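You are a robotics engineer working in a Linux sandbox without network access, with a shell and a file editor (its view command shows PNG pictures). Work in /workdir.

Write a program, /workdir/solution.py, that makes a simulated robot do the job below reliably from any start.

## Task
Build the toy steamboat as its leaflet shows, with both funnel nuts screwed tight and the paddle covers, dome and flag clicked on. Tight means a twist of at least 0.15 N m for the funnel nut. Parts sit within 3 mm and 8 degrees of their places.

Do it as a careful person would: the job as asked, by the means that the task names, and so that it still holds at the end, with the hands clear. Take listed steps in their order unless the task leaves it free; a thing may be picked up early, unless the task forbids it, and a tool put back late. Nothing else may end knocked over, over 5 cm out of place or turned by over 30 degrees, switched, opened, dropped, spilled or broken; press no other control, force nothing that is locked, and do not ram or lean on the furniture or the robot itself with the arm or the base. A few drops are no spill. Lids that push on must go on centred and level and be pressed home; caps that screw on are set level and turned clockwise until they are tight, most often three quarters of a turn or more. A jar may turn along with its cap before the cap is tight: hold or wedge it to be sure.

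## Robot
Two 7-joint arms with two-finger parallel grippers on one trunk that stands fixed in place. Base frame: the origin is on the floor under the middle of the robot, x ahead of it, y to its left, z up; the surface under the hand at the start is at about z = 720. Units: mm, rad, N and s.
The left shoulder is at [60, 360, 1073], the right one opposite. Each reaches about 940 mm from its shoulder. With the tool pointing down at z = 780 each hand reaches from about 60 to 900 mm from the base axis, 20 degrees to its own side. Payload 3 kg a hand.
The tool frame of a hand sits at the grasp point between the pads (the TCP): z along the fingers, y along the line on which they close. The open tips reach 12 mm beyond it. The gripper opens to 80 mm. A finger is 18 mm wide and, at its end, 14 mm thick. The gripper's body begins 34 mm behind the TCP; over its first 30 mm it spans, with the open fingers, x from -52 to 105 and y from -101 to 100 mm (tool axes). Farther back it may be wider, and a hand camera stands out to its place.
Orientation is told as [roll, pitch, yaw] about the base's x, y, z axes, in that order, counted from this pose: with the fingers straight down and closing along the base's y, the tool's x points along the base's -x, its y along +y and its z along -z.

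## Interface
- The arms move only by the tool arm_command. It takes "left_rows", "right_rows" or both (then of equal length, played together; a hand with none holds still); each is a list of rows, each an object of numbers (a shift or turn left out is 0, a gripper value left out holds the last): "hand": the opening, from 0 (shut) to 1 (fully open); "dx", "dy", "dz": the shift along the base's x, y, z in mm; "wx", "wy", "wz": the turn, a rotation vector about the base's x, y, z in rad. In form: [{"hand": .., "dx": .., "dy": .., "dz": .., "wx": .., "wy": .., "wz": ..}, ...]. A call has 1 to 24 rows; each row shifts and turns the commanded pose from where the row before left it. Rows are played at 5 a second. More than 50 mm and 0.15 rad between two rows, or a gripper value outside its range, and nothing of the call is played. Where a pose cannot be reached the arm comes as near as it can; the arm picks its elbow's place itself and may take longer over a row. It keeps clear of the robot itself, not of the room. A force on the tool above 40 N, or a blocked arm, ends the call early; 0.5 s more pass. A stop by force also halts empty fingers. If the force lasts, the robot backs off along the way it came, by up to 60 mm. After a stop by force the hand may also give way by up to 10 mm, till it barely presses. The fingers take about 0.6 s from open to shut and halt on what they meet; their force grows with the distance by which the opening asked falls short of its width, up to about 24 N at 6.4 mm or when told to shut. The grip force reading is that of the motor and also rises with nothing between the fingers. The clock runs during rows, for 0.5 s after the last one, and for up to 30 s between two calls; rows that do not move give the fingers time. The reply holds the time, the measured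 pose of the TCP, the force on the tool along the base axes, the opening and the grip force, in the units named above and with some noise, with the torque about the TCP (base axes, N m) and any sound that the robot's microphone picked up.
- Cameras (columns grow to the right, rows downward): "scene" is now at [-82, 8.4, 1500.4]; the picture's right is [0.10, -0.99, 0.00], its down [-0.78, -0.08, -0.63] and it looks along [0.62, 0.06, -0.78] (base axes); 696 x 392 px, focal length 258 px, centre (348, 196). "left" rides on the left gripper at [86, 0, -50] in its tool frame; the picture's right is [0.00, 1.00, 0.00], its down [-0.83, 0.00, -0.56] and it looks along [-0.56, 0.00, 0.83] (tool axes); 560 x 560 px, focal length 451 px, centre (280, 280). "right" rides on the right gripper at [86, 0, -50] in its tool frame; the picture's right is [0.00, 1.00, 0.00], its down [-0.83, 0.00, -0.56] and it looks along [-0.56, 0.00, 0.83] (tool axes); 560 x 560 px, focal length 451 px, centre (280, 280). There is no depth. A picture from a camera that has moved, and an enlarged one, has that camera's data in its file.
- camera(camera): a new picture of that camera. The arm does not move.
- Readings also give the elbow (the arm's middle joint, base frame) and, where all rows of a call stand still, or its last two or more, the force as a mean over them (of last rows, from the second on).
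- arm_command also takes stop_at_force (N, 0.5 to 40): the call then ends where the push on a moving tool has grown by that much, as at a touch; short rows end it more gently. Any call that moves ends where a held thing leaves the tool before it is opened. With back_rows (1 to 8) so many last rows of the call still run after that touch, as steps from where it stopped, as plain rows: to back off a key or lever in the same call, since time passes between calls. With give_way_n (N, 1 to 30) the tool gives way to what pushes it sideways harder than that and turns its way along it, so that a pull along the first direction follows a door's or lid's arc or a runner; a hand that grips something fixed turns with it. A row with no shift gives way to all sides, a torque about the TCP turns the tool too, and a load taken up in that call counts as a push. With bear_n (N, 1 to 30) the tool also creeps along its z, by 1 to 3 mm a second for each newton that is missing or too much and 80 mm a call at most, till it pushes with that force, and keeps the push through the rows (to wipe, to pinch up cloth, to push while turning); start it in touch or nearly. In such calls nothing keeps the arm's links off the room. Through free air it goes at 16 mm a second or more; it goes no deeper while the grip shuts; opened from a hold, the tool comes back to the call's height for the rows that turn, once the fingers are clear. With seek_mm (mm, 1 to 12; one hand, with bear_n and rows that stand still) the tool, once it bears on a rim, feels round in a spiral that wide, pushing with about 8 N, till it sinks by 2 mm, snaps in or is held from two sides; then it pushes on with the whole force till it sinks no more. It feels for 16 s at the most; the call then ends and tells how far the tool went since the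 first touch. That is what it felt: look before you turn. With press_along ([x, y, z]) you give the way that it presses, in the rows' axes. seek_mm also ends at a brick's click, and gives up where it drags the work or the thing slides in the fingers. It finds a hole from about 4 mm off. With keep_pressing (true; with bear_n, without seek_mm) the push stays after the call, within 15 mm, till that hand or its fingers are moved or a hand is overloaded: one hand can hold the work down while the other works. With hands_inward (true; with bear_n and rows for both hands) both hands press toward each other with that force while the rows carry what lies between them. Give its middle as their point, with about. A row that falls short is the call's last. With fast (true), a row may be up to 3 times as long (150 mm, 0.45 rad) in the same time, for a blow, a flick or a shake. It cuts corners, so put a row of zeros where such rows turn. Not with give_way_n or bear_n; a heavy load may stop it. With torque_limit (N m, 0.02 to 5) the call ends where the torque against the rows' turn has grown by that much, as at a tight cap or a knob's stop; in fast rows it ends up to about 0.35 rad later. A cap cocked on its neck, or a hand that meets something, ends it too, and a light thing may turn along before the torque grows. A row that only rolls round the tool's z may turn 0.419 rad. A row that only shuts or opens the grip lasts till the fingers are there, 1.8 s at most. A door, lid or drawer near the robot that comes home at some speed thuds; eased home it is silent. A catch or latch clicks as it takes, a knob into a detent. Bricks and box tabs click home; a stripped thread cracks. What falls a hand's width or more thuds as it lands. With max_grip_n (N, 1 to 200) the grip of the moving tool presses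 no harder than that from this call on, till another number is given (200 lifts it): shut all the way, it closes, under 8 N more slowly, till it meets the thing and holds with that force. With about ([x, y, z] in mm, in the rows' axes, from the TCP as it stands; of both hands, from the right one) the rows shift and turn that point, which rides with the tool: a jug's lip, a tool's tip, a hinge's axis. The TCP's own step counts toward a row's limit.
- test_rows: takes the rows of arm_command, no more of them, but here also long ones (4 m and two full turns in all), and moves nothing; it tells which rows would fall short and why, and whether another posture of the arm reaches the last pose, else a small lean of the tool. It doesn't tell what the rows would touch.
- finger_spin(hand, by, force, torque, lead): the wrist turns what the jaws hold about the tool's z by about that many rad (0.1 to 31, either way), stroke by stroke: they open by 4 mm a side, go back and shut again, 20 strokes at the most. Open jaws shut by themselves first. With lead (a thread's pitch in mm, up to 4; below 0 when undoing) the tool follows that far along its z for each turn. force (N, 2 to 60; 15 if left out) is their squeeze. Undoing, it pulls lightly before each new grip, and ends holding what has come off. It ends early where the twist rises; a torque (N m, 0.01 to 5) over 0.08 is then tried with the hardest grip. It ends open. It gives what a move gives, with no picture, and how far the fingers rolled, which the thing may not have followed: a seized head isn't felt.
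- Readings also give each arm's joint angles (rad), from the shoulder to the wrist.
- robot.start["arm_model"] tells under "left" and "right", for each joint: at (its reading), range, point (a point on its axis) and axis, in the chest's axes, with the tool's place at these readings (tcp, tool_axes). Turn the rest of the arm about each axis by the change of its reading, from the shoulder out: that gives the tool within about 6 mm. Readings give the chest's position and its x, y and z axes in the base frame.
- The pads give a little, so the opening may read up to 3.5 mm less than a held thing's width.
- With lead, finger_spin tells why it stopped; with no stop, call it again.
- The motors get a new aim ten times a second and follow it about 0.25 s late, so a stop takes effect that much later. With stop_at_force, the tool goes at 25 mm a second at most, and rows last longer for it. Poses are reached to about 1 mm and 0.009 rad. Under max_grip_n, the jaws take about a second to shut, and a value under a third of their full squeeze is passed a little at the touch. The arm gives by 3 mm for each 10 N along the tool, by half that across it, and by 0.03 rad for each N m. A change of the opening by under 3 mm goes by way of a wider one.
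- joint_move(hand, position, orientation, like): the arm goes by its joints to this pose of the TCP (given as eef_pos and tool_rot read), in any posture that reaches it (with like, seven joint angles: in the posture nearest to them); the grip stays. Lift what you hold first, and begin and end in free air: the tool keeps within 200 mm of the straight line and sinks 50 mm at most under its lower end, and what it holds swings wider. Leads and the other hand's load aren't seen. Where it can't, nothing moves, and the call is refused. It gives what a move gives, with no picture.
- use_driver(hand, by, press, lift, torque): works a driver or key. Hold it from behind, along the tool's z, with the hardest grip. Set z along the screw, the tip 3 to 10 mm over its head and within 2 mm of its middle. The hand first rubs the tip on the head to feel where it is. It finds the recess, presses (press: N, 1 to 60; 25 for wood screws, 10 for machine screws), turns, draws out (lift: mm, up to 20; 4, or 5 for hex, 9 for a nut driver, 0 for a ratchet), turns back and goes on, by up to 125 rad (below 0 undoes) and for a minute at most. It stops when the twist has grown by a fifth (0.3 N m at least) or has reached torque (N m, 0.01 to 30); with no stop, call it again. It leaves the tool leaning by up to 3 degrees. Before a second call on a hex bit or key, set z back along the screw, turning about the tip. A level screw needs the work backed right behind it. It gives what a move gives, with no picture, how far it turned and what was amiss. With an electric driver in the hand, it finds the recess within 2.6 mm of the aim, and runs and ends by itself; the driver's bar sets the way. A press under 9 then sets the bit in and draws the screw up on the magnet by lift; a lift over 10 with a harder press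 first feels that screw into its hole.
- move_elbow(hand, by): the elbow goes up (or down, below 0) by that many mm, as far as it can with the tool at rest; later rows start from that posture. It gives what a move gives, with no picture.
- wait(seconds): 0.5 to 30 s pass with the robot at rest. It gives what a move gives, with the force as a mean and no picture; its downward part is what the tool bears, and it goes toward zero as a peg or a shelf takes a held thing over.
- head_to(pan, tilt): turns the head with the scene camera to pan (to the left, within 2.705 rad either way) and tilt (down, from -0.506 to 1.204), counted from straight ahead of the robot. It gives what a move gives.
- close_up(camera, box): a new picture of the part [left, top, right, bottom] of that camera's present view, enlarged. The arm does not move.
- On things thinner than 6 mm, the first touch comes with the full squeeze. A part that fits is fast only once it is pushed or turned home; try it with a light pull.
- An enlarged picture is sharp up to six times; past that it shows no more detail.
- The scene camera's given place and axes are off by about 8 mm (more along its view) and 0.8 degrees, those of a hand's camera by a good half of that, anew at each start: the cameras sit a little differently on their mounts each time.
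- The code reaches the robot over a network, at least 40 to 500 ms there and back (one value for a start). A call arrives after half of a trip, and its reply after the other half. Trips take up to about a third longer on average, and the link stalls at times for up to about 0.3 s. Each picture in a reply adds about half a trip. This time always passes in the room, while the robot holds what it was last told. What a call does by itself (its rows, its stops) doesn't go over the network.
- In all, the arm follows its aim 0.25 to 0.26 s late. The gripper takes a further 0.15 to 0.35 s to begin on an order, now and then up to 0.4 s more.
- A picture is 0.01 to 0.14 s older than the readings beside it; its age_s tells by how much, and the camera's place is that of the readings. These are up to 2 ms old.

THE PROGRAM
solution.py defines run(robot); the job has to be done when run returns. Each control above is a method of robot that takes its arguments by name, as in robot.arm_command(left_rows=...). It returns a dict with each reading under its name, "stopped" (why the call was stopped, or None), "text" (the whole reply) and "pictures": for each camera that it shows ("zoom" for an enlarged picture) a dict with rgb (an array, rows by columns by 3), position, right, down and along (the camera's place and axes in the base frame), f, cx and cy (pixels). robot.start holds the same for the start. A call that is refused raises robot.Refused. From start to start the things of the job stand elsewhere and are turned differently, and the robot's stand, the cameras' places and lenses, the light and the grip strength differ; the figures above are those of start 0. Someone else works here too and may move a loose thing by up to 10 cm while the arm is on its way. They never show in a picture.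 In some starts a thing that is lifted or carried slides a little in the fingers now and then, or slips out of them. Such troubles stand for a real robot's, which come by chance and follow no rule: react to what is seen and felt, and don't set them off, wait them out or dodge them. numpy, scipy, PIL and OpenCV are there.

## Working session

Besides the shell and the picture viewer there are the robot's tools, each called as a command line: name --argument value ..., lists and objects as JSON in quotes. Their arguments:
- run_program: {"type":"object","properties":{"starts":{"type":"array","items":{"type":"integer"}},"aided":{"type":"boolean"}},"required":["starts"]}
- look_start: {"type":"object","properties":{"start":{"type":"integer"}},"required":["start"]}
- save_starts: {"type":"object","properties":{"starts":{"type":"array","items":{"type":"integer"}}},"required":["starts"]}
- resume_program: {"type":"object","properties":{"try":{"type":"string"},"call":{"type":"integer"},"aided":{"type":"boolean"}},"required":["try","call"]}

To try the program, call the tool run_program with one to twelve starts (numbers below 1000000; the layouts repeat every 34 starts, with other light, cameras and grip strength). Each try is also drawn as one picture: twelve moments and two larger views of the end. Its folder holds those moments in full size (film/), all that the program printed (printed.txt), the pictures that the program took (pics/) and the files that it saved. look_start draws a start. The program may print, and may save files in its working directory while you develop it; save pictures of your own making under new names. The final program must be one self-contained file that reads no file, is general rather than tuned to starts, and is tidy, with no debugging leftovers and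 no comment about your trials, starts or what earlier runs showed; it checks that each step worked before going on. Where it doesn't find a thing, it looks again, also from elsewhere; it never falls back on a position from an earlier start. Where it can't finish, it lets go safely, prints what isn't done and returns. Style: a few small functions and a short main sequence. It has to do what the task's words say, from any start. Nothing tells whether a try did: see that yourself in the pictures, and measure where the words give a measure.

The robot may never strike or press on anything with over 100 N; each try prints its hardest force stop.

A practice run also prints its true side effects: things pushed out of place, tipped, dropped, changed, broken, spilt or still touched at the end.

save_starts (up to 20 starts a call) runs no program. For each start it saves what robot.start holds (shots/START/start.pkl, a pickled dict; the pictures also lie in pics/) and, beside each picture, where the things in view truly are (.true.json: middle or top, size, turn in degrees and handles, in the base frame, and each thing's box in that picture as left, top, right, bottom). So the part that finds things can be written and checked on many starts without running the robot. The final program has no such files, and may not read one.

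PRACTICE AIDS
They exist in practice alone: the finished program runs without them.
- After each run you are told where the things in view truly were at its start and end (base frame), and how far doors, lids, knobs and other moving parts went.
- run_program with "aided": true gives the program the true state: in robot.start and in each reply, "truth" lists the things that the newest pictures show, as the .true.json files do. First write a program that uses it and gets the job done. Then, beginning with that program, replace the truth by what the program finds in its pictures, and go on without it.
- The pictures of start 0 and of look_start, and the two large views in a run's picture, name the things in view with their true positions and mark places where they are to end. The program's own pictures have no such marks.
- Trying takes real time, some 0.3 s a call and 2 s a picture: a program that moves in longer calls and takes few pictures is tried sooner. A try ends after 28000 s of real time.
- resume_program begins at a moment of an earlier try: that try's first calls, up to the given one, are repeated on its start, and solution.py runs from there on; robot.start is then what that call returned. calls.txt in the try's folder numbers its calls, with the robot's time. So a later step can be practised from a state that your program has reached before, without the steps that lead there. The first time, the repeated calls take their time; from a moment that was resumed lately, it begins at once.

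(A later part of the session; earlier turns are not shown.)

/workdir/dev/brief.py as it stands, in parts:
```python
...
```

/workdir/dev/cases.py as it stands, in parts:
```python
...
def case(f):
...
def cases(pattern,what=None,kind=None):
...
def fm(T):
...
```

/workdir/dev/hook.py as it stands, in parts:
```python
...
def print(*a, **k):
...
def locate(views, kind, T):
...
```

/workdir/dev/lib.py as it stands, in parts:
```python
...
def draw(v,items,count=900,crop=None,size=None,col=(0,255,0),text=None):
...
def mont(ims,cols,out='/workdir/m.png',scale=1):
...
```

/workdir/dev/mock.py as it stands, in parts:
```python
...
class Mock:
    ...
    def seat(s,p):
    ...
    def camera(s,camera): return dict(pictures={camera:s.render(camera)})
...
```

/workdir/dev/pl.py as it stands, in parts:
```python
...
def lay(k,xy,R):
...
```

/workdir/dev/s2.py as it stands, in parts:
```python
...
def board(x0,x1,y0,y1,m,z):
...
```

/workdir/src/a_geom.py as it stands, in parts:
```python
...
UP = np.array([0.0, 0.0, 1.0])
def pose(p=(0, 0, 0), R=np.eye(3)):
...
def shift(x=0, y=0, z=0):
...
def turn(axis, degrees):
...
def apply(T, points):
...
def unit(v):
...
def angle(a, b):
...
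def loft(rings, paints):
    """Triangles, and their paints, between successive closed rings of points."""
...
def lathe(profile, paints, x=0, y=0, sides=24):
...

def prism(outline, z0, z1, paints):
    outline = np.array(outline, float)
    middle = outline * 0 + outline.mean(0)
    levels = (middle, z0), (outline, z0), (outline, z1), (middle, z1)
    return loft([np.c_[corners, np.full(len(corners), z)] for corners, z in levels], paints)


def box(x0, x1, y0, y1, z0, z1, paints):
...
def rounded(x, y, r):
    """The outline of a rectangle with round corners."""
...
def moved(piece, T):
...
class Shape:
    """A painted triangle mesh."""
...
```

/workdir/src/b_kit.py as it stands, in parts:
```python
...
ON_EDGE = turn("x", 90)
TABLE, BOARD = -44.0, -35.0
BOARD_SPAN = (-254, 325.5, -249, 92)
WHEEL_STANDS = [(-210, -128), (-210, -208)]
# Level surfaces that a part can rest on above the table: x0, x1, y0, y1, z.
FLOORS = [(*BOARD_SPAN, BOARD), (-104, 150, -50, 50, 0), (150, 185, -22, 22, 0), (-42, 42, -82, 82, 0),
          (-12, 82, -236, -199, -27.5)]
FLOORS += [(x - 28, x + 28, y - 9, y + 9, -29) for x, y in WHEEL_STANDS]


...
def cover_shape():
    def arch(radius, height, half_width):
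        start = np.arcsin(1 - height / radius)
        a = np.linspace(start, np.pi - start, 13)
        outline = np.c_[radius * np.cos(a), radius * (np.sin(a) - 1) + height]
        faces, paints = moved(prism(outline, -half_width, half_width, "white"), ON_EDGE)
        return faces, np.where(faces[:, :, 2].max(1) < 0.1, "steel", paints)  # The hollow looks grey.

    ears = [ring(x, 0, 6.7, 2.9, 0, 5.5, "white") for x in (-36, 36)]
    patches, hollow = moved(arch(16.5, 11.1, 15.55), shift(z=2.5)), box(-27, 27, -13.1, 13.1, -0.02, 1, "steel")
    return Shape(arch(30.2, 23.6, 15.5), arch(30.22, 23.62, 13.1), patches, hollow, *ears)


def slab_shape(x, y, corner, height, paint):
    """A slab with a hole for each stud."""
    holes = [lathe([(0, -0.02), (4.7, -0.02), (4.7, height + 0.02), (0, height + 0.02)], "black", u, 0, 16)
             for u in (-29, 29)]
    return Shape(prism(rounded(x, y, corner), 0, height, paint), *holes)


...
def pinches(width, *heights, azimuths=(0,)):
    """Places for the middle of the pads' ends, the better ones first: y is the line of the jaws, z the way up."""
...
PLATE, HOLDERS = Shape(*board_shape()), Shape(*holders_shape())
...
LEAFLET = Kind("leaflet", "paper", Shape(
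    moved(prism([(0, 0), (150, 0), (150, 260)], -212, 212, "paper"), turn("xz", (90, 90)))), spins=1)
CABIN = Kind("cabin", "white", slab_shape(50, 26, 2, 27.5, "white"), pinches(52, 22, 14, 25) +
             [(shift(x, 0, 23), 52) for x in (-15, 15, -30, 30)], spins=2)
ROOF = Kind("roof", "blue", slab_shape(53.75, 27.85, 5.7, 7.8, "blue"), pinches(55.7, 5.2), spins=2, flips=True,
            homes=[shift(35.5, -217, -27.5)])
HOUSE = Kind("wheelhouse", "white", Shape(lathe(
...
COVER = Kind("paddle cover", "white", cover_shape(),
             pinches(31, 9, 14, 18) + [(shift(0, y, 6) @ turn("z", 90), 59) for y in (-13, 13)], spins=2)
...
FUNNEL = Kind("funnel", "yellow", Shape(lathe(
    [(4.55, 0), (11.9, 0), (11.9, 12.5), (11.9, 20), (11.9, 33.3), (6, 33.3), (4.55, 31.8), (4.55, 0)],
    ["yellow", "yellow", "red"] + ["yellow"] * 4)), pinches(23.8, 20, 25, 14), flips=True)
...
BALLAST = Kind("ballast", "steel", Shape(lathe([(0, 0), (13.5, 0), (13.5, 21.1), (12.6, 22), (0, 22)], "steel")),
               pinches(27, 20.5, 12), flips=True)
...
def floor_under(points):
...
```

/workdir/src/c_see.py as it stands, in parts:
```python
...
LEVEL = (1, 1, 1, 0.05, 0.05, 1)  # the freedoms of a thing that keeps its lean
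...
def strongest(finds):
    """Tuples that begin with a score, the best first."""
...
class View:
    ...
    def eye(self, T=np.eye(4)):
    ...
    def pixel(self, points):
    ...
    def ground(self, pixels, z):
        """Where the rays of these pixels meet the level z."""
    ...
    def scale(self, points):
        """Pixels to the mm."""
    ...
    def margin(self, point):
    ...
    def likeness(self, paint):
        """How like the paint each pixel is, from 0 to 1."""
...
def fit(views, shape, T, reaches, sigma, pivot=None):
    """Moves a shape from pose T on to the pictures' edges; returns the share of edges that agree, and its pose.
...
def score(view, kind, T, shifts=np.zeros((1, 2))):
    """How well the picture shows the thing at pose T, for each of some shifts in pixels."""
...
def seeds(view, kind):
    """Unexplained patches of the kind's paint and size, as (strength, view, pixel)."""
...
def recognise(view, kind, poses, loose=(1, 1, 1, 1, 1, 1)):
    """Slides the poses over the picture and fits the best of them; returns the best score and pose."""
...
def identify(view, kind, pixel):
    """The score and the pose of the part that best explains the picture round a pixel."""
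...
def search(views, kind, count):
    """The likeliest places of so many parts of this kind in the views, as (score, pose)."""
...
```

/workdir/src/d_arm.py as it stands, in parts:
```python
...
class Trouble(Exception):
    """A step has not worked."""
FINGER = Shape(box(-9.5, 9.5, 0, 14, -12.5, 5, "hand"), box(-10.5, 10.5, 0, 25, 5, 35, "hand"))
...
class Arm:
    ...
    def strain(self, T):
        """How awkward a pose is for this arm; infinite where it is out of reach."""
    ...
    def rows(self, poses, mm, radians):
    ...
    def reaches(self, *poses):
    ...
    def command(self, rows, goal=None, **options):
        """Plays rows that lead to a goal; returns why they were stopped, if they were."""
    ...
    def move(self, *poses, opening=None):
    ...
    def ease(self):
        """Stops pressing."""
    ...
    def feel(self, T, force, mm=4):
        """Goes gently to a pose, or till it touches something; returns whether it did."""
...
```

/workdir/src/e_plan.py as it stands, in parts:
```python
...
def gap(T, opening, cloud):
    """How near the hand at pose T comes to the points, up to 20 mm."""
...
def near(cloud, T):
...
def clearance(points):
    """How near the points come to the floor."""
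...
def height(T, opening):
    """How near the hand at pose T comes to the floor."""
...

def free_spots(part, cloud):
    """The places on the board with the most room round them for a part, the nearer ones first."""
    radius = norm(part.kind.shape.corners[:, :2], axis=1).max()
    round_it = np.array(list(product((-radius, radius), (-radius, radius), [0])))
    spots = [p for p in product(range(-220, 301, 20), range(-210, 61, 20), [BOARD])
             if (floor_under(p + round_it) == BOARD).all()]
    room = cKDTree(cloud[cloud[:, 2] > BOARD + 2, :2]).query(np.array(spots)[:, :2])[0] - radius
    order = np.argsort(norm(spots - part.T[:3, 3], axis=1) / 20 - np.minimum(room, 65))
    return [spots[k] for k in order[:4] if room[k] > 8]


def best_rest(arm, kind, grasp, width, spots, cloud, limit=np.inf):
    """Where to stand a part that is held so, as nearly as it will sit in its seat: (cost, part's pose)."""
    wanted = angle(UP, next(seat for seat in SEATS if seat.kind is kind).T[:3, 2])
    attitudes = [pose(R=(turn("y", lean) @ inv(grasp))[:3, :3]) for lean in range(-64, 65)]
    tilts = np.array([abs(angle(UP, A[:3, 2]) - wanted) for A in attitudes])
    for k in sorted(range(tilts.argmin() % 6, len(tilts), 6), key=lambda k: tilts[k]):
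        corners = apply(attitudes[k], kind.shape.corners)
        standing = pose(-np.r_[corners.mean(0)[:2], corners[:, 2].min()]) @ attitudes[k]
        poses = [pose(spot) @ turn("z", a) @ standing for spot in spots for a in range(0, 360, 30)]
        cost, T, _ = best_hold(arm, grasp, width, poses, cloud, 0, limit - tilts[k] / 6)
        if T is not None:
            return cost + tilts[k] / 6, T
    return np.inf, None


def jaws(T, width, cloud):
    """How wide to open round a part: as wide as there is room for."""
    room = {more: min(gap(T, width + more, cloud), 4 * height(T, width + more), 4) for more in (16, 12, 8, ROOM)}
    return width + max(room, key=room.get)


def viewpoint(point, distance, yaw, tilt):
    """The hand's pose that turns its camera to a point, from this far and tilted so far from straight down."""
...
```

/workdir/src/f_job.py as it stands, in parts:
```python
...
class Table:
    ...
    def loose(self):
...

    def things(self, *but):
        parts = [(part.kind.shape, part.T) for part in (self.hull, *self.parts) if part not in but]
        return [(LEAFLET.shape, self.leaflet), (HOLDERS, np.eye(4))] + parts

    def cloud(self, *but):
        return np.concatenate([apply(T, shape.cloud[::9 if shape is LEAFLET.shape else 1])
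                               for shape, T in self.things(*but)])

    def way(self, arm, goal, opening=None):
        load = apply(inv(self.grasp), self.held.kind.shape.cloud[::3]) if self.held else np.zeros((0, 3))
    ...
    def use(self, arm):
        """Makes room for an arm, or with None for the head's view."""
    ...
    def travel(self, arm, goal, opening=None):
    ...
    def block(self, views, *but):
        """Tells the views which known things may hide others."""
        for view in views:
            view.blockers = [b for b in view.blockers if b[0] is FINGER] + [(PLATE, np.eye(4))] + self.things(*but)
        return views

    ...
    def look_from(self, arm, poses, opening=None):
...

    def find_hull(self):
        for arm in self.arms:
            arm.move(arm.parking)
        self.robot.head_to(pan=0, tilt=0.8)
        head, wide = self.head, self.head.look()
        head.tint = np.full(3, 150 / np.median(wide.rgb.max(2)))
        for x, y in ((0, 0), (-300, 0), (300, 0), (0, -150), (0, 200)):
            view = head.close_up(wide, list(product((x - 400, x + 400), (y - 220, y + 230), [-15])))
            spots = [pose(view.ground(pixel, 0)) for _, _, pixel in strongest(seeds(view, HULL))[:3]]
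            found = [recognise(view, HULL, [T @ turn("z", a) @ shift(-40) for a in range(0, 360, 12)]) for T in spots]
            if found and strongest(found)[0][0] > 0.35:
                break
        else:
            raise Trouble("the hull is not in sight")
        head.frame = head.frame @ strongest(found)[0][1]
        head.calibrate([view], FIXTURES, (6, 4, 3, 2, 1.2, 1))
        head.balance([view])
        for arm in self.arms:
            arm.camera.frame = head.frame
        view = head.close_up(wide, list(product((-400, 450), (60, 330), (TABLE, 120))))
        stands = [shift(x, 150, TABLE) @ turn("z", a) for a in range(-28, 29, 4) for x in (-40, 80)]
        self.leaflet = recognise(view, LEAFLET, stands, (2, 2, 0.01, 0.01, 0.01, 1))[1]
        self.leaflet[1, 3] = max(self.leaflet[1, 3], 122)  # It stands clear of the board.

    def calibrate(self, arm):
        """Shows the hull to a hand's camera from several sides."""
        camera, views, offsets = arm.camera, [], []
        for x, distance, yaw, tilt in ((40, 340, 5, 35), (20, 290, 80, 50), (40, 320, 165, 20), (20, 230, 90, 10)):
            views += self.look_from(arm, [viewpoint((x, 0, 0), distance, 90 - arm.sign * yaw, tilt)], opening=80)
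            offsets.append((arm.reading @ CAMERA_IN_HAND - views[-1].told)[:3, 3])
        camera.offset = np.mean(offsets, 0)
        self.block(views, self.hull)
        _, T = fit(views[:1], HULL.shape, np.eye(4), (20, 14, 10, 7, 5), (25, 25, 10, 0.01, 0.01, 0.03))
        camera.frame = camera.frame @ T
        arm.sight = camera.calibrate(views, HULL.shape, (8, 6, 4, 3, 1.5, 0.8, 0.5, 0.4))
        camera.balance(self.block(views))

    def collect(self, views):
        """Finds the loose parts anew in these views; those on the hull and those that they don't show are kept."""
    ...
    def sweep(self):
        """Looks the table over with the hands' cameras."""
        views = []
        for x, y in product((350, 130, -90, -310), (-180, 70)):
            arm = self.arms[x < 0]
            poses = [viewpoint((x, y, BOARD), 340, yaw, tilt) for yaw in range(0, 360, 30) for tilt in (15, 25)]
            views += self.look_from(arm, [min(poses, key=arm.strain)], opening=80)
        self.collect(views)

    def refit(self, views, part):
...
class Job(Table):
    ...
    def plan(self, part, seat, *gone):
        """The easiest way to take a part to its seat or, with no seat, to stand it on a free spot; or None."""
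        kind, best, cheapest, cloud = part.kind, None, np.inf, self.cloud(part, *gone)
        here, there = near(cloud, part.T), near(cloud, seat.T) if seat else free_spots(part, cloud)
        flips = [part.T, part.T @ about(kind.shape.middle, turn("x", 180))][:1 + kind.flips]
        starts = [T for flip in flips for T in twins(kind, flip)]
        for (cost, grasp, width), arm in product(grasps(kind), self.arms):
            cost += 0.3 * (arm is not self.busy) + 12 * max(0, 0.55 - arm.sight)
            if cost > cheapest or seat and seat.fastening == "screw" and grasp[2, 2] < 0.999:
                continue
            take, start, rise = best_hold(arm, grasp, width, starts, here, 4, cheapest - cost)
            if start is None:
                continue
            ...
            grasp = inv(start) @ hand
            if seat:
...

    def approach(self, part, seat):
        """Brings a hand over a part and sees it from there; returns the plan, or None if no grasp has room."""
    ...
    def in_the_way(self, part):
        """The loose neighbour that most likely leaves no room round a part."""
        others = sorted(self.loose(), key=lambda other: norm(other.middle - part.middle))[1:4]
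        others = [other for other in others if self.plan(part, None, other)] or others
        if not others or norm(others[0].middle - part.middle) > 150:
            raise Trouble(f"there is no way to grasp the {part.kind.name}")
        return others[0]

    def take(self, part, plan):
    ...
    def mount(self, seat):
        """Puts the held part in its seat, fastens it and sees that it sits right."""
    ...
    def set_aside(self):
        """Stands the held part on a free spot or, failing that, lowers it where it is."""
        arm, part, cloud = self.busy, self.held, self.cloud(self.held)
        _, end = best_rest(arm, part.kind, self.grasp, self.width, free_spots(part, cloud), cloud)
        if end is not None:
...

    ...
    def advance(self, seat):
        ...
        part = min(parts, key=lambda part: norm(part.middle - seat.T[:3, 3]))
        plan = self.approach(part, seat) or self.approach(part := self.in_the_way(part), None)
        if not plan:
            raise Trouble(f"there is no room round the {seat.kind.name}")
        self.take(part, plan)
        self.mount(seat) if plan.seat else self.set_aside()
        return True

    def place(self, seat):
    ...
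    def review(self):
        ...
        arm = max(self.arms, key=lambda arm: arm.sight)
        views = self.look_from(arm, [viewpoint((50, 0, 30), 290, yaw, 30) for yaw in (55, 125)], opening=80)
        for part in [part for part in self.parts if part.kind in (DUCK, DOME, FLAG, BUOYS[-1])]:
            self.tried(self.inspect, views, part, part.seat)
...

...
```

View /workdir/m.png

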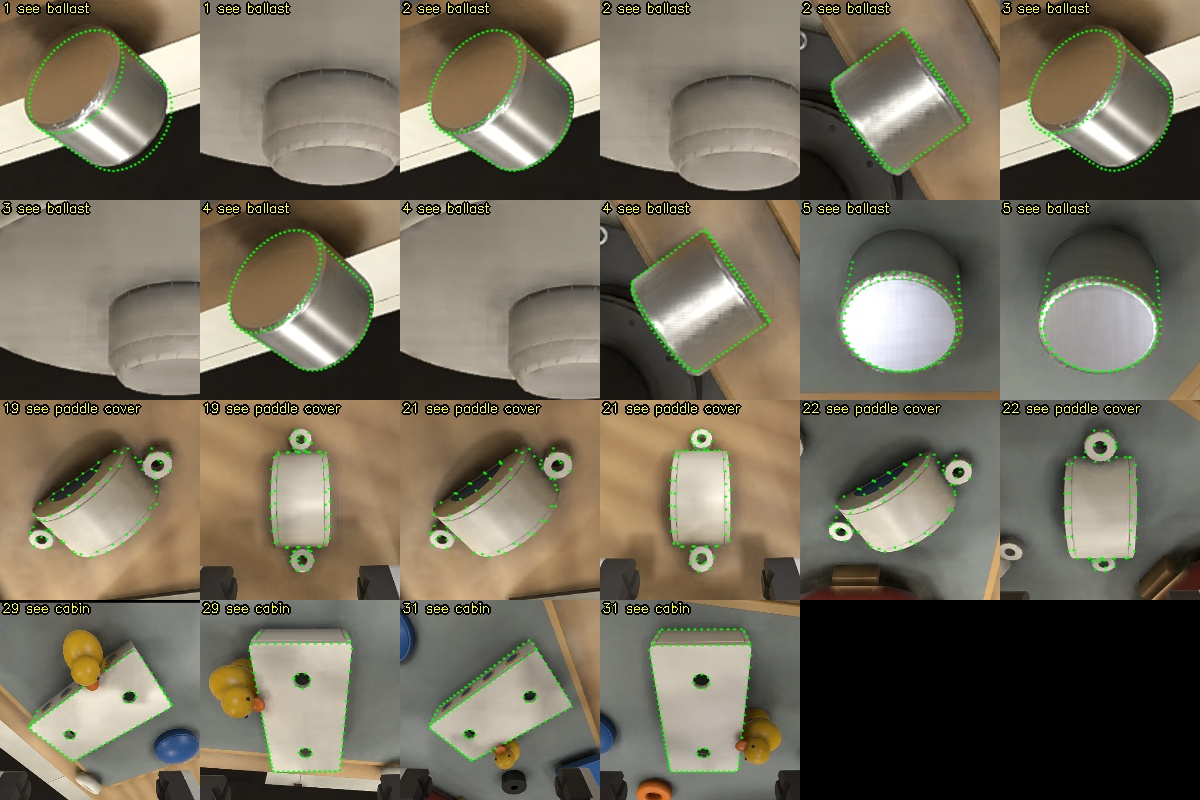

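```bash
cd /workdir; grep -B5 "met something" runs/020_start10/log.txt | cut -c1-210; grep "^survey \(0\|20\|28\|30\|32\)" runs/020_start10/log.txt; grep "^leaflet" runs/020_start10/log.txt; python dev/brief.py 020_start10 v | sed -n '/seat 3/,/seat 6/p' | grep -v survey | cut -c1-150
```

```text
   #274 542s l 1 [-196.0 150.6 0.8 | 37.1 15.0 -68] F[0.  0.8 0.4] o47.5 stop=5  
   #275 543s l 1 [-194.8 150.5 0.7 | 37.1 15.1 -68] F[ 0.4  0.4 -0.5] o47.5 stop=5  
   #276 544s l 1 [-196.3 150.5 1.8 | 37.2 15.0 -68] F[ 0.3  0.9 -0.2] o47.5 stop=5  
   #277 544s l 1 [-196.1 149.6 0.8 | 37.2 15.0 -68] F[ 0.1  0.4 -0.3] o47.5 stop=5  
   #278 547s l 8 [-201.1 163.6 -16.1 | 37.1 15.0 -68] F[0.1 0.4 0. ] o47.5 stop=5 q[ 0.4  0.8 -0.3  1.8 -1.8  0.2 -0.7] row 8 (left hand): TOUCH 
PRINT the hand met something on its way to the paddle cover
--
   #414 802s l 4 [196.6 -178.0 48.7 | -0.1 0.1 -83] F[ 0.8 -0.5 -0.5] o67.5   
   #415 804s l 6 [194.9 -177.9 27.7 | -0.1 0.1 -82] F[-0.4  0.7  0.7] o67.5 stop=5  
   #416 804s l 1 [195.0 -177.9 28.0 | -0.1 0.1 -82] F[ 0.1 -1.1  0.5] o67.5 stop=5  
   #417 805s l 1 [195.3 -178.8 28.1 | -0.1 0.0 -82] F[-0.  -0.5  0.4] o67.5 stop=5  
   #418 808s l 8 [196.5 -178.4 1.0 | 0.1 0.1 -83] F[ 0.4 -0.4  0.4] o67.5 stop=5 q[ 0.4  0.8  0.7  2.  -0.8  0.6 -1.4] row 8 (left hand): TOUCH 
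PRINT the hand met something on its way to the cabin
--
 refit cabin  [196.3 -178.6 -35.5 | 0.0 0.0 97] moved 0.9 sup 0.72 sc 0.92 0.88 img 31
 plan cabin seat  right take [196.3 -178.6 -2.0 | 0.0 0.0 97] put [0.4 -0.6 40.1 | 0.0 0.0 -180] w52 1.7s
   #438 853s r 4 [196.5 -177.7 48.0 | 0.1 0.2 98] F[-0.2  0.3  0.4] o67.7   
   #439 855s r 5 [196.6 -178.4 28.2 | 0.1 0.2 98] F[-0.  -0.8  0.1] o67.7 stop=5  
   #440 857s r 8 [196.6 -178.7 1.6 | 0.1 0.2 98] F[ 0.4 -0.3  0.1] o67.7 stop=5 q[ 0.4  0.3  0.1  2.8 -0.5  0.1  0.9] row 8 (right hand): TOUCH 
PRINT the hand met something on its way to the cabin
survey 0: cabin 220 -200 t0; roof 34 -217 t0; wheelhouse -63 -196 t0; cover -203 172 t0; cover -215 -47 t0; wheel -211 -128 t90; wheel -211 -208 t90; dome 286 -136 t0; funnel -124 -231 t0; funnel -353 -83 t0; duck 156 -163 t0; nut 313 -68 t0; nut 87 -138 t0; mast 286 52 t0; orange 233 -60 t0; white  294 -252 t36; purple 404 -57 t0; flag 434 -143 t0; ballast -64 -275 t90 MISSING []
survey 20: cabin 220 -200 t0; roof 34 -217 t0; wheelhouse -63 -196 t0; cover -203 172 t0; cover -217 -46 t0; wheel -211 -208 t90; dome 286 -136 t0; funnel -353 -83 t0; funnel -124 -231 t0; duck 156 -162 t0; nut 312 -68 t0; nut 87 -138 t0; mast 286 52 t0; orange 233 -60 t0; white  294 -252 t35; purple 404 -57 t0; flag 434 -143 t0 MISSING []
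survey 28: cabin 196 -179 t0; roof 34 -217 t0; wheelhouse -63 -196 t0; wheel -211 -208 t90; dome 286 -136 t0; funnel -124 -231 t0; funnel -353 -83 t0; duck 156 -162 t0; nut 313 -68 t0; nut 87 -138 t0; mast 286 52 t0; orange 233 -60 t0; white  294 -252 t35; purple 404 -57 t0; flag 434 -143 t0 MISSING ['paddle cover']
survey 30: cabin 196 -179 t0; roof 34 -217 t0; wheelhouse -63 -196 t0; wheel -211 -208 t90; dome 286 -136 t0; funnel -353 -83 t0; funnel -124 -231 t0; duck 156 -162 t0; nut 313 -68 t0; nut 87 -138 t0; mast 286 52 t0; orange 233 -60 t0; white  294 -252 t35; purple 404 -57 t0; flag 434 -143 t0 MISSING ['paddle cover']
survey 32: cabin 196 -178 t0; roof 34 -216 t0; wheelhouse -64 -194 t0; cover -140 -283 t32; wheel -211 -207 t90; dome 286 -136 t0; funnel -354 -81 t0; funnel -124 -230 t0; duck 155 -162 t0; nut 85 -137 t0; nut 311 -68 t7; mast 284 52 t0; orange 232 -60 t0; white  293 -251 t0; purple 403 -57 t0; flag 433 -142 t0 MISSING []
leaflet [81.7 142.3 -43.9 | -0.0 0.0 -4] calib right 0.64 [527.6 45.4 764.4 | 0.1 0.1 -90] [3.1 0.  4.6] 1.0004 [1.18, 1.16, 1.23]
leaflet [81.7 142.3 -43.9 | -0.0 0.0 -4] calib left 0.64 [527.5 45.1 764.5 | -0.1 0.1 -90] [4.5 0.4 7.5] 1.0005 [0.99, 0.96, 1.02]
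== seat 3 paddle cover after call 263 cpu 192
 plan paddle cover seat  NONE 0.4s
 plan paddle cover aside  left take [-202.2 167.9 -19.7 | 37.6 14.3 -69] put [-160.0 35.1 -10.9 | -40.0 0.0 90] w31 1.0s
 refit paddle cover  [-204.8 172.9 -43.5 | -0.0 0.0 112] moved 0.9 sup 0.62 sc 0.59 0.71 img 19
 plan paddle cover seat  NONE 0.2s
 plan paddle cover aside  left take [-202.9 168.1 -22.4 | 37.1 15.0 -68] put [-160.0 35.1 -13.9 | -40.0 0.0 90] w31 1.1s
PRINT the hand met something on its way to the paddle cover
 plan paddle cover seat  NONE 0.1s
 plan paddle cover aside  left take [-201.8 166.7 -20.9 | 48.7 18.6 -68] put [-163.2 35.5 -12.1 | -45.0 -26.0 120] w31 0.4s
 refit paddle cover  [-205.0 172.9 -43.2 | -0.0 0.0 112] moved 1.2 sup 0.65 sc 0.59 0.85 img 21
 plan paddle cover seat  NONE 0.1s
 plan paddle cover aside  left take [-202.7 167.1 -24.2 | 48.2 19.4 -68] put [-163.2 35.5 -16.1 | -45.0 -26.0 120] w31 0.8s
 plan paddle cover seat  left take [-158.9 27.1 -17.2 | 0.2 -0.0 -60] put [0.4 65.7 17.1 | 0.0 0.0 -0] w31 0.1s
 refit paddle cover  [-158.6 26.1 -35.0 | -0.0 0.0 120] moved 1.3 sup 0.64 sc 0.75 0.65 img 22
 plan paddle cover seat  left take [-158.6 26.1 -18.0 | -0.0 0.0 -60] put [0.4 65.7 17.1 | 0.0 0.0 -0] w31 0.1s
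TEST DROP paddle cover
PRINT the paddle cover slipped out of the fingers
 plan paddle cover seat  left take [-217.3 -46.1 -17.9 | -0.1 -0.2 40] put [0.4 65.7 17.1 | 0.0 0.0 -0] w31 0.1s
 refit paddle cover  [-217.5 -45.4 -35.2 | 0.0 -0.0 40] moved 0.8 sup 0.65 sc 0.66 0.38 img 24
 plan paddle cover seat  left take [-217.5 -45.4 -18.0 | 0.0 -0.0 40] put [0.4 65.7 17.1 | 0.0 0.0 -0] w31 0.1s
 in hand paddle cover slip [-0.2 -0.6 0.2 | -0.0 -0.0 1] sup 0.70 sc 0.00 img 25
 INSPECT paddle cover OK off [-0.1  0.3  1. ] astray 0.40 sup 0.66 sc 0.35 0.88 img 26
== seat 5 cabin after call 374 cpu 245
 plan cabin seat  left take [220.0 -201.0 -1.6 | 0.1 -0.6 -92] put [0.4 -0.6 40.1 | 0.0 0.0 0] w52 1.5s
 refit cabin  [218.9 -200.2 -36.0 | -0.0 0.0 88] moved 2.0 sup 0.66 sc 0.51 0.71 img 27
 plan cabin seat  left take [218.9 -200.2 -2.0 | -0.0 0.0 -92] put [0.4 -0.6 40.1 | 0.0 0.0 0] w52 1.1s
TEST DROP cabin
PRINT the cabin slipped out of the fingers
 plan cabin seat  left take [196.5 -179.2 -1.9 | 0.1 -0.1 -83] put [0.4 -0.6 40.1 | 0.0 0.0 0] w52 1.8s
 refit cabin  [195.3 -178.6 -35.9 | -0.0 0.0 97] moved 1.7 sup 0.71 sc 0.91 0.71 img 29
 plan cabin seat  left take [195.3 -178.6 -2.0 | -0.0 0.0 -83] put [0.4 -0.6 40.1 | 0.0 0.0 0] w52 1.3s
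PRINT the hand met something on its way to the cabin
 plan cabin seat  right take [196.5 -179.2 -1.9 | 0.1 -0.1 97] put [0.4 -0.6 40.1 | 0.0 0.0 -180] w52 1.8s
 refit cabin  [196.3 -178.6 -35.5 | 0.0 0.0 97] moved 0.9 sup 0.72 sc 0.92 0.88 img 31
 plan cabin seat  right take [196.3 -178.6 -2.0 | 0.0 0.0 97] put [0.4 -0.6 40.1 | 0.0 0.0 -180] w52 1.7s
PRINT the hand met something on its way to the cabin
 plan cabin seat  left take [196.1 -178.7 -1.9 | 0.1 -0.0 97] put [0.4 -0.6 40.1 | 0.0 0.0 0] w52 1.4s
 refit cabin  [195.9 -179.1 -35.9 | 0.0 0.0 97] moved 1.1 sup 0.73 sc 0.86 0.89 img 33
 plan cabin seat  left take [195.9 -179.1 -2.0 | 0.0 0.0 97] put [0.4 -0.6 40.1 | 0.0 0.0 0] w52 1.7s
 in hand cabin slip [0.3 -0.3 -0.8 | 0.0 -0.2 0] sup 0.66 sc 0.22 img 34
 INSPECT cabin OK off [0.1 0.4 0.6] astray 0.28 sup 0.61 sc 0.77 0.81 img 35
== seat 6 roof after call 496 cpu 337
```

```bash
cd /workdir; export OMP_NUM_THREADS=1; cat > /tmp/t11.py <<'E'
exec(open('/workdir/dev/cases.py').read())
ims=[]
for n in (23,32):
    c=case('/workdir/runs/020_start10/case%03d.pkl'%n)
    p=np.array([-149,12,-20.])
    for v in sorted(c['views'],key=lambda v:-v.margin(p))[:2]:
        u=v.pixel(p); h=70*v.scale(p); k=300/(2*h); o=u-h
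        ims.append(cv2.warpAffine(v.rgb[:,:,::-1],np.array([[k,0,-k*o[0]],[0,k,-k*o[1]]]),(300,300)))
        print(n,u,v.size,[(round(float(s),3),v.ground(px,-25).round()) for s,_,px in strongest(seeds(v,COVER))[:4]])
mont(ims,4)
E
python /tmp/t11.py
```

```text
23 [575.91 249.67] [696 392] [(0.166, array([-148.,   11.,  -25.]))]
23 [ 51.12 255.88] [696 392] [(0.085, array([156.,  74., -25.])), (0.063, array([-148.,   18.,  -25.])), (0.028, array([161., -32., -25.])), (0.001, array([ 52., -82., -25.]))]
32 [160.88 309.36] [560 560] [(0.223, array([-151.,   17.,  -25.])), (0.055, array([102.,  59., -25.])), (0.038, array([-68.,  74., -25.])), (0.015, array([-151., -193.,  -25.]))]
32 [ 71.94 510.36] [560 560] [(0.051, array([-237., -218.,  -25.])), (0.009, array([-147.,   62.,  -25.])), (0.001, array([-129., -226.,  -25.]))]
```

View /workdir/m.png

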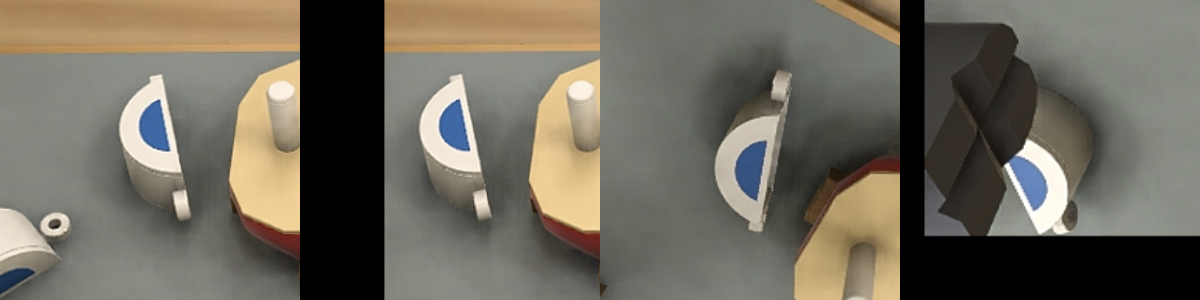

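```bash
cd /workdir; export OMP_NUM_THREADS=1; cat > /tmp/t12.py <<'E'
exec(open('/workdir/dev/cases.py').read())
ims=[]
def crop(v,k,T,size=300):
    p=apply(T,k.shape.middle); u=v.pixel(p); h=1.15*k.shape.radius*v.scale(p); s=size/(2*h); o=u-h
    return cv2.warpAffine(v.rgb[:,:,::-1],np.array([[s,0,-s*o[0]],[0,s,-s*o[1]]]),(size,size),flags=cv2.INTER_CUBIC)
for pat in ('019_start14','017_start14','019_start6','020_start10'):
  for c in cases(pat,['locate']):
    T=c['out']
    if T is not None and c['kind'] in (FUNNEL,BALLAST) and abs(T[2,2])<.5:
        for v in c['views']:
            if score(v,c['kind'],T)[0]>.2: ims.append(crop(v,c['kind'],T)); print(c['run'],c['n'],c['kind'].name,(inv(T)@v.T)[:3,3].round())
mont(ims[:15],5)
E
python /tmp/t12.py
```

```text
019_start14 25 funnel [-25. 118. -55.]
019_start14 25 funnel [ -5. 127.  49.]
017_start14 39 funnel [ 53. 127.  32.]
017_start14 39 funnel [ 24. 122.  47.]
019_start6 1 ballast [ -8. 133.  50.]
020_start10 2 ballast [ 76.  81. -81.]
020_start10 2 ballast [ -8. 144.  -3.]
020_start10 4 ballast [ 79.  78. -81.]
020_start10 4 ballast [ -3. 143.  -4.]
```

View /workdir/m.png

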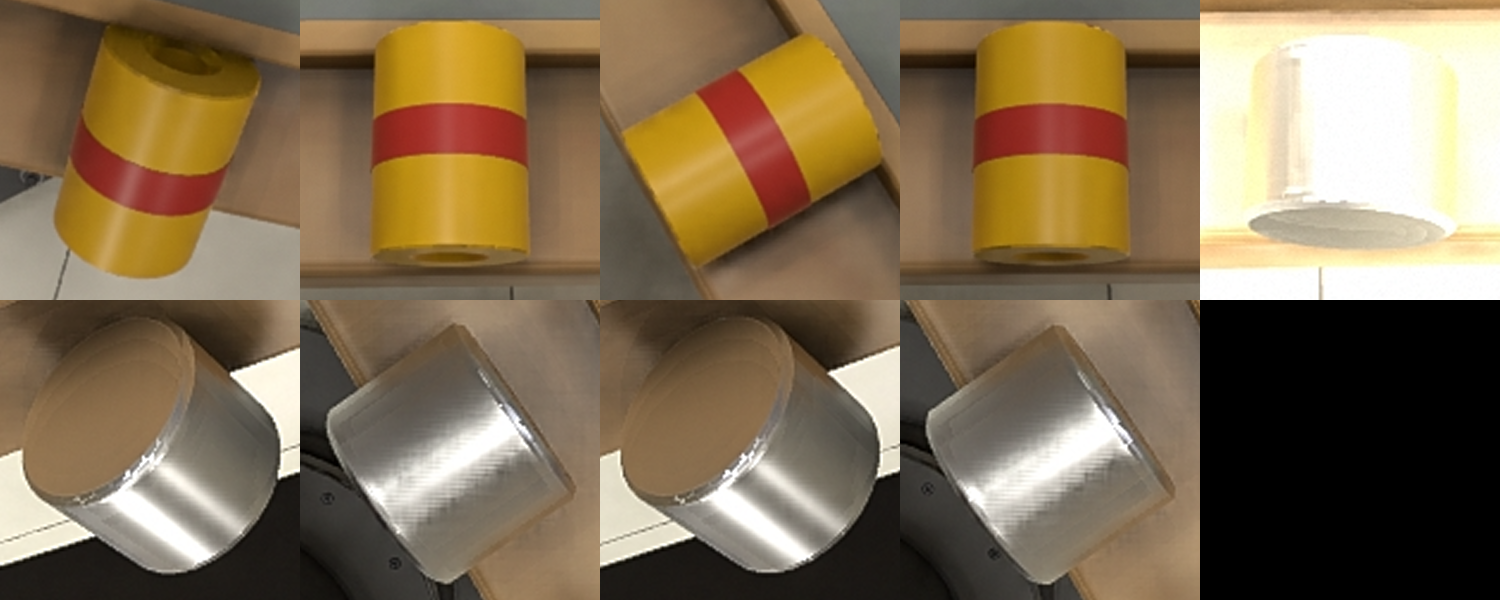

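```bash
cd /workdir; rm -rf /tmp/src_v3; cp -r src /tmp/src_v3; python - <<'E'
def sub(f,*pairs):
    s=open('src/'+f).read()
    for a,b in pairs:
        assert s.count(a)==1,(f,a,s.count(a)); s=s.replace(a,b)
    open('src/'+f,'w').write(s)
sub('b_kit.py',
('''FLOORS = [(*BOARD_SPAN, BOARD), (-104, 150, -50, 50, 0), (150, 185, -22, 22, 0), (-42, 42, -82, 82, 0),
          (-12, 82, -236, -199, -27.5)]
FLOORS += [(x - 28, x + 28, y - 9, y + 9, -29) for x, y in WHEEL_STANDS]
''','''FLOORS = [(*BOARD_SPAN, BOARD), (-104, 150, -50, 50, 0), (150, 185, -22, 22, 0), (-42, 42, -82, 82, 0),
          *[(x - 28, x + 28, y - 9, y + 9, -29) for x, y in WHEEL_STANDS]]
'''),
('''    def arch(radius, height, half_width):
''','''    def arch(radius, height, half_width, paint="white"):
'''),
('''moved(prism(outline, -half_width, half_width, "white"), ON_EDGE)''','''moved(prism(outline, -half_width, half_width, paint), ON_EDGE)'''),
('''    patches, hollow = moved(arch(16.5, 11.1, 15.55), shift(z=2.5)), box(-27, 27, -13.1, 13.1, -0.02, 1, "steel")
''','''    patches = moved(arch(16.5, 11.1, 15.55, "blue"), shift(z=2.5))
    hollow = box(-27, 27, -13.1, 13.1, -0.02, 1, "steel")
'''),
('''def slab_shape(x, y, corner, height, paint):
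    """A slab with a hole for each stud."""
    holes = [lathe([(0, -0.02), (4.7, -0.02), (4.7, height + 0.02), (0, height + 0.02)], "black", u, 0, 16)
             for u in (-29, 29)]
    return Shape(prism(rounded(x, y, corner), 0, height, paint), *holes)
''','''def slab_shape(x, y, corner, height, paint, hollow=0):
    """A slab with a hole for each stud; it is hollow from below up to some height."""
    outer, inner = np.array(rounded(x, y, corner)), np.array(rounded(x - 3, y - 3, 0.5))
    levels = (0 * inner, hollow), (inner, hollow), (inner, 0), (outer, 0), (outer, height), (0 * outer, height)
    bore = [(0, hollow - 0.02), (4.7, hollow - 0.02), (4.7, height + 0.02), (0, height + 0.02)]
    return Shape(tiers(levels, ["steel" if hollow else paint] * 2 + [paint] * 3),
                 *[lathe(bore, "black", u, 0, 16) for u in (-29, 29)])
'''),
('''slab_shape(50, 26, 2, 27.5, "white"), pinches(52, 22, 14, 25) +
             [(shift(x, 0, 23), 52) for x in (-15, 15, -30, 30)], spins=2)''','''slab_shape(50, 26, 2, 27.5, "white", hollow=24.5), pinches(52, 22, 14, 25) +
             [(shift(x, 0, z), 52) for z in (23, 10) for x in (-15, 15, -30, 30)], spins=2)'''),
('''pinches(55.7, 5.2), spins=2, flips=True,
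            homes=''','''[(shift(x, 0, 5.2), 55.7) for x in (0, -20, 20)],
            spins=2, flips=True, homes='''),
)
sub('a_geom.py',
('''def prism(outline, z0, z1, paints):
    outline = np.array(outline, float)
    middle = outline * 0 + outline.mean(0)
    levels = (middle, z0), (outline, z0), (outline, z1), (middle, z1)
    return loft([np.c_[corners, np.full(len(corners), z)] for corners, z in levels], paints)
''','''def tiers(levels, paints):
    """A loft through outlines, each at its height."""
    return loft([np.c_[outline, np.full(len(outline), z)] for outline, z in levels], paints)


def prism(outline, z0, z1, paints):
    middle = [np.mean(outline, 0)] * len(outline)
    return tiers([(middle, z0), (outline, z0), (outline, z1), (middle, z1)], paints)
'''))
sub('e_plan.py',
('''def free_spots(part, cloud):
    """The places on the board with the most room round them for a part, the nearer ones first."""
    radius = norm(part.kind.shape.corners[:, :2], axis=1).max()
    round_it = np.array(list(product((-radius, radius), (-radius, radius), [0])))
    spots = [p for p in product(range(-220, 301, 20), range(-210, 61, 20), [BOARD])
             if (floor_under(p + round_it) == BOARD).all()]
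    room = cKDTree(cloud[cloud[:, 2] > BOARD + 2, :2]).query(np.array(spots)[:, :2])[0] - radius
    order = np.argsort(norm(spots - part.T[:3, 3], axis=1) / 20 - np.minimum(room, 65))
    return [spots[k] for k in order[:4] if room[k] > 8]
''','''def free_spots(arms, kind, cloud):
    """Some level places that both arms reach, well apart and with the most room round them for such a part."""
    radius = norm(kind.shape.corners[:, :2], axis=1).max() + 8
    spots = np.array(list(product(range(-380, 441, 20), range(-210, 31, 20), [0])), float)
    floors = [floor_under(spots + corner) for corner in product((-radius, radius), (-radius, radius), [0])]
    spots[:, 2] = floors[0]
    reach = np.max([norm((apply(arm.camera.frame, spots) - arm.shoulder)[:, :2], axis=1) for arm in arms], 0)
    room = cKDTree(cloud[cloud[:, 2] > TABLE + 10, :2]).query(spots[:, :2])[0] - radius
    fit_for_it = (np.ptp(floors, axis=0) == 0) & (spots[:, 2] <= BOARD) & (reach < 780) & (room > 0)
    chosen = []
    for spot in spots[fit_for_it][np.argsort((reach / 20 - np.minimum(room, 60))[fit_for_it])]:
        if all(norm(spot - other) > 70 for other in chosen):
            chosen.append(spot)
    return chosen[:5]
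'''),
('''    attitudes = [pose(R=(turn("y", lean) @ inv(grasp))[:3, :3]) for lean in range(-64, 65)]
    tilts = np.array([abs(angle(UP, A[:3, 2]) - wanted) for A in attitudes])
''','''    leans = np.arange(-64, 65)
    attitudes = [pose(R=(turn("y", lean) @ inv(grasp))[:3, :3]) for lean in leans]
    tilts = np.array([abs(angle(UP, A[:3, 2]) - wanted) for A in attitudes]) + abs(leans) / 100
'''),
('''def jaws(T, width, cloud):''','''def way_out(points, cloud):
    """The level shift that takes these points farthest from the cloud, and rather toward the middle of the board."""
    tree, middle = cKDTree(cloud), np.array([30, -130, 0]) - points.mean(0)

    def room(way):
        gaps = sum(min(tree.query(points + share * way)[0].min(), 20) for share in (0.25, 0.5, 1))
        return gaps + 5 * unit(way) @ unit(middle) + 3 * min(0, clearance(points + way))

    return max((apply(turn("z", a), [45, 0, 0]) for a in range(0, 360, 20)), key=room)


def jaws(T, width, cloud):'''))
sub('f_job.py',
('''    def things(self, *but):
        parts = [(part.kind.shape, part.T) for part in (self.hull, *self.parts) if part not in but]
        return [(LEAFLET.shape, self.leaflet), (HOLDERS, np.eye(4))] + parts

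    def cloud(self, *but):
        return np.concatenate([apply(T, shape.cloud[::9 if shape is LEAFLET.shape else 1])
                               for shape, T in self.things(*but)])
''','''    def things(self, *but):
        parts = [(part.kind.shape, part.T) for part in (self.hull, *self.parts) if part not in but]
        return [(HOLDERS, np.eye(4))] + parts

    def cloud(self, *but):
        """Points on all that a hand must keep clear of; the leaflet gets a margin."""
        leaflet = apply(self.leaflet, LEAFLET.shape.cloud[::9] * [1.03, 1, 1] - [0, 7, 0])
        return np.concatenate([leaflet] + [apply(T, shape.cloud) for shape, T in self.things(*but)])
'''),
('''        for view in views:
            view.blockers = [b for b in view.blockers if b[0] is FINGER] + [(PLATE, np.eye(4))] + self.things(*but)
''','''        known = [(PLATE, np.eye(4)), (LEAFLET.shape, self.leaflet)] + self.things(*but)
        for view in views:
            view.blockers = [blocker for blocker in view.blockers if blocker[0] is FINGER] + known
'''),
('''    def find_hull(self):
''','''    def glance(self, arm, point, distance, yaw, tilt):
        """A hand's view of a point from about this side, or from the nearest side that its arm reaches."""
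        poses = [(viewpoint(point, distance, yaw + a, tilt + b), abs(a) / 10 + b / 5)
                 for a, b in product(range(-180, 180, 15), (0, 10, 20))]
        poses = [T for T, _ in sorted(poses, key=lambda option: arm.strain(option[0]) + option[1])]
        self.use(arm)
        return self.look_from(arm, [next(filter(arm.reaches, poses[:30]), poses[0])], opening=80)[0]

    def find_hull(self):
'''),
('''            views += self.look_from(arm, [viewpoint((x, 0, 0), distance, 90 - arm.sign * yaw, tilt)], opening=80)
''','''            views.append(self.glance(arm, (x, 0, 0), distance, 90 - arm.sign * yaw, tilt))
'''),
('''        views = []
        for x, y in product((350, 130, -90, -310), (-180, 70)):
            arm = self.arms[x < 0]
            poses = [viewpoint((x, y, BOARD), 340, yaw, tilt) for yaw in range(0, 360, 30) for tilt in (15, 25)]
            views += self.look_from(arm, [min(poses, key=arm.strain)], opening=80)
        self.collect(views)
''','''        self.collect([self.glance(self.arms[x < 0], (x, y, BOARD), 340, 90, 15)
                      for x, y in product((350, 130, -90, -310), (-180, 70))])
'''),
('''near(cloud, seat.T) if seat else free_spots(part, cloud)''','''near(cloud, seat.T) if seat else free_spots(self.arms, kind, cloud)'''),
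('''        """The loose neighbour that most likely leaves no room round a part."""
        others = sorted(self.loose(), key=lambda other: norm(other.middle - part.middle))[1:4]
        others = [other for other in others if self.plan(part, None, other)] or others
        if not others or norm(others[0].middle - part.middle) > 150:
            raise Trouble(f"there is no way to grasp the {part.kind.name}")
        return others[0]
''','''        """The loose neighbour, if any, that leaves no room round a part."""
        others = sorted(self.loose(), key=lambda other: norm(other.middle - part.middle))[1:4]
        if self.plan(part, None, *others):
            return next((other for other in others if self.plan(part, None, other)), others[0])

    def drag(self, part):
        """Draws a part for which no grasp has room toward free space, under the fingertips."""
        cloud, points = self.cloud(part), apply(part.T, part.kind.shape.cloud)
        top, way = points[points[:, 2] > points[:, 2].max() - 2].mean(0), pose(way_out(points, cloud))
        hands = [pose(top) @ turn("yz", (lean, a)) @ shift(z=12) for a in range(0, 360, 30) for lean in (0, 25)]
        arm, hand = min(product(self.arms, hands), key=lambda option: option[0].strain(option[1]) -
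                        min(gap(option[1], 0, cloud), gap(way @ option[1], 0, cloud), 8))
        self.travel(arm, shift(z=35) @ hand, opening=0)
        if not arm.feel(shift(z=-8) @ hand, 3, mm=2.5):
            raise Trouble(f"the fingers did not meet the {part.kind.name}")
        arm.command(arm.rows([way @ arm.T], 3, 0.05), bear_n=4, press_along=[0, 0, -1])
        arm.ease()
        arm.move(shift(z=40) @ arm.T)
        part.T = way @ part.T
'''),
('''free_spots(part, cloud), cloud)''','''free_spots(self.arms, part.kind, cloud), cloud)'''),
('''        plan = self.approach(part, seat) or self.approach(part := self.in_the_way(part), None)
        if not plan:
            raise Trouble(f"there is no room round the {seat.kind.name}")
        self.take(part, plan)
        self.mount(seat) if plan.seat else self.set_aside()
        return True
''','''        plan, other = self.approach(part, seat), None
        if not plan and (other := self.in_the_way(part)):
            plan = self.approach(other, None)
        if not plan:
            self.drag(part)
        else:
            self.take(other or part, plan)
            self.mount(seat) if plan.seat else self.set_aside()
        return True
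'''),
('''        views = self.look_from(arm, [viewpoint((50, 0, 30), 290, yaw, 30) for yaw in (55, 125)], opening=80)
''','''        views = [self.glance(arm, (50, 0, 30), 290, yaw, 30) for yaw in (55, 125)]
'''))
E
export OMP_NUM_THREADS=1; cat > /tmp/t13.py <<'E'
exec(open('/workdir/dev/pl.py').read())
for run,n,k in (('020_start10',23,COVER),('020_start10',32,COVER),('020_start1',12,CABIN),('020_start1',18,CABIN),('020_start1',0,CABIN),('019_start19',14,COVER)):
    c=case('/workdir/runs/%s/case%03d.pkl'%(run,n)); vs=c['views']
    for v in vs: v.blockers=[b for b in v.blockers if b[0] is not k.shape]
    print(run,n,[(round(s,2),fm(T)) for s,T in search(vs,k,2 if k is COVER else 1)],flush=True)
for n in (13,16,19):
    c=case('/workdir/runs/020_start1/case%03d.pkl'%n); U=locate(c['views'],CABIN,c['T']); print(n,fm(c['T']),fm(U))
E
python /tmp/t13.py
```

```text
020_start10 23 [(np.float64(0.63), '[-217.3 -46.1 -34.9 | -0.1 -0.2 39.9]')]
020_start10 32 [(np.float64(0.37), '[-136.9 14.4 -15.8 | 26.3 -86.4 -65.5]'), (np.float64(0.28), '[-140.8 -276.8 -21.2 | 32.3 -0.2 90.8]')]
020_start1 12 [(np.float64(0.77), '[16.2 -152.1 -6.6 | -165.9 66.7 -47.8]')]
020_start1 18 [(np.float64(0.76), '[16.1 -151.6 -6.7 | 160.6 78.9 48.1]')]
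020_start1 0 [(np.float64(0.76), '[30.2 -133.6 -34.9 | 0.1 0.0 2.0]')]
019_start19 14 [(np.float64(0.68), '[-280.5 -95.8 -20.1 | -97.3 146.9 -166.7]'), (np.float64(0.45), '[0.1 68.4 0.3 | 0.6 0.3 0.3]')]
13 [18.2 -183.7 -7.7 | -67.6 -6.3 -170.4] [16.1 -151.0 -8.1 | -177.4 -30.2 14.9]
16 [18.6 -182.8 -9.0 | -67.7 -5.9 -172.6] [16.1 -150.9 -8.1 | -179.2 16.6 -15.0]
19 [16.6 -151.6 -34.9 | 0.1 -0.0 4.4] [15.7 -151.0 -35.2 | 0.0 0.0 4.4]
```

```bash
cd /workdir; export OMP_NUM_THREADS=1; cat > /tmp/t14.py <<'E'
exec(open('/workdir/dev/pl.py').read())
k=COVER; ims=[]
c=case('/workdir/runs/020_start10/case032.pkl'); vs=c['views']
for v in vs: v.blockers=[b for b in v.blockers if b[0] is not k.shape]
T=search(vs,k,1)[0][1]; T=lay(k,apply(T,k.shape.middle)[:2],turn('xz',(90,103)))
for n in (32,23):
    c=case('/workdir/runs/020_start10/case%03d.pkl'%n); vs=c['views']
    for v in vs: v.blockers=[b for b in v.blockers if b[0] is not k.shape]
    v=max(vs,key=lambda v:v.margin(T[:3,3]))
    s,U=recognise(v,k,[T],LEVEL); print(n,s,fm(U),score(v,k,U),fit([v],k.shape,U,[.6],[.1]*3+[.001]*3)[0])
    s2,U2=identify(v,k,v.pixel(apply(U,k.shape.middle))); print(s2,fm(U2))
    ims+=[draw(v,[(k.shape,U)],200,1.6,300),draw(v,[(k.shape,U2)],200,1.6,300)]
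    for p in ('white','blue'):
        w=copy(v); w.rgb=np.repeat((v.likeness(p)*255).astype(np.uint8)[...,None],3,2); ims.append(draw(w,[(k.shape,U)],200,1.6,300))
mont(ims,4)
E
python /tmp/t14.py
```

```text
32 0 [-159.7 8.3 -19.4 | -20.2 87.7 103.0] [0.19] 0.1899985617263981
0.4869466667605294 [-137.7 15.2 -19.4 | 25.4 -86.6 -73.7]
23 0.09159218833045545 [-158.8 4.5 -21.0 | -25.7 86.5 106.6] [0.19] 0.20513199905823506
0.6459492309654697 [-137.3 14.7 -19.3 | 24.5 -86.9 -74.0]
```

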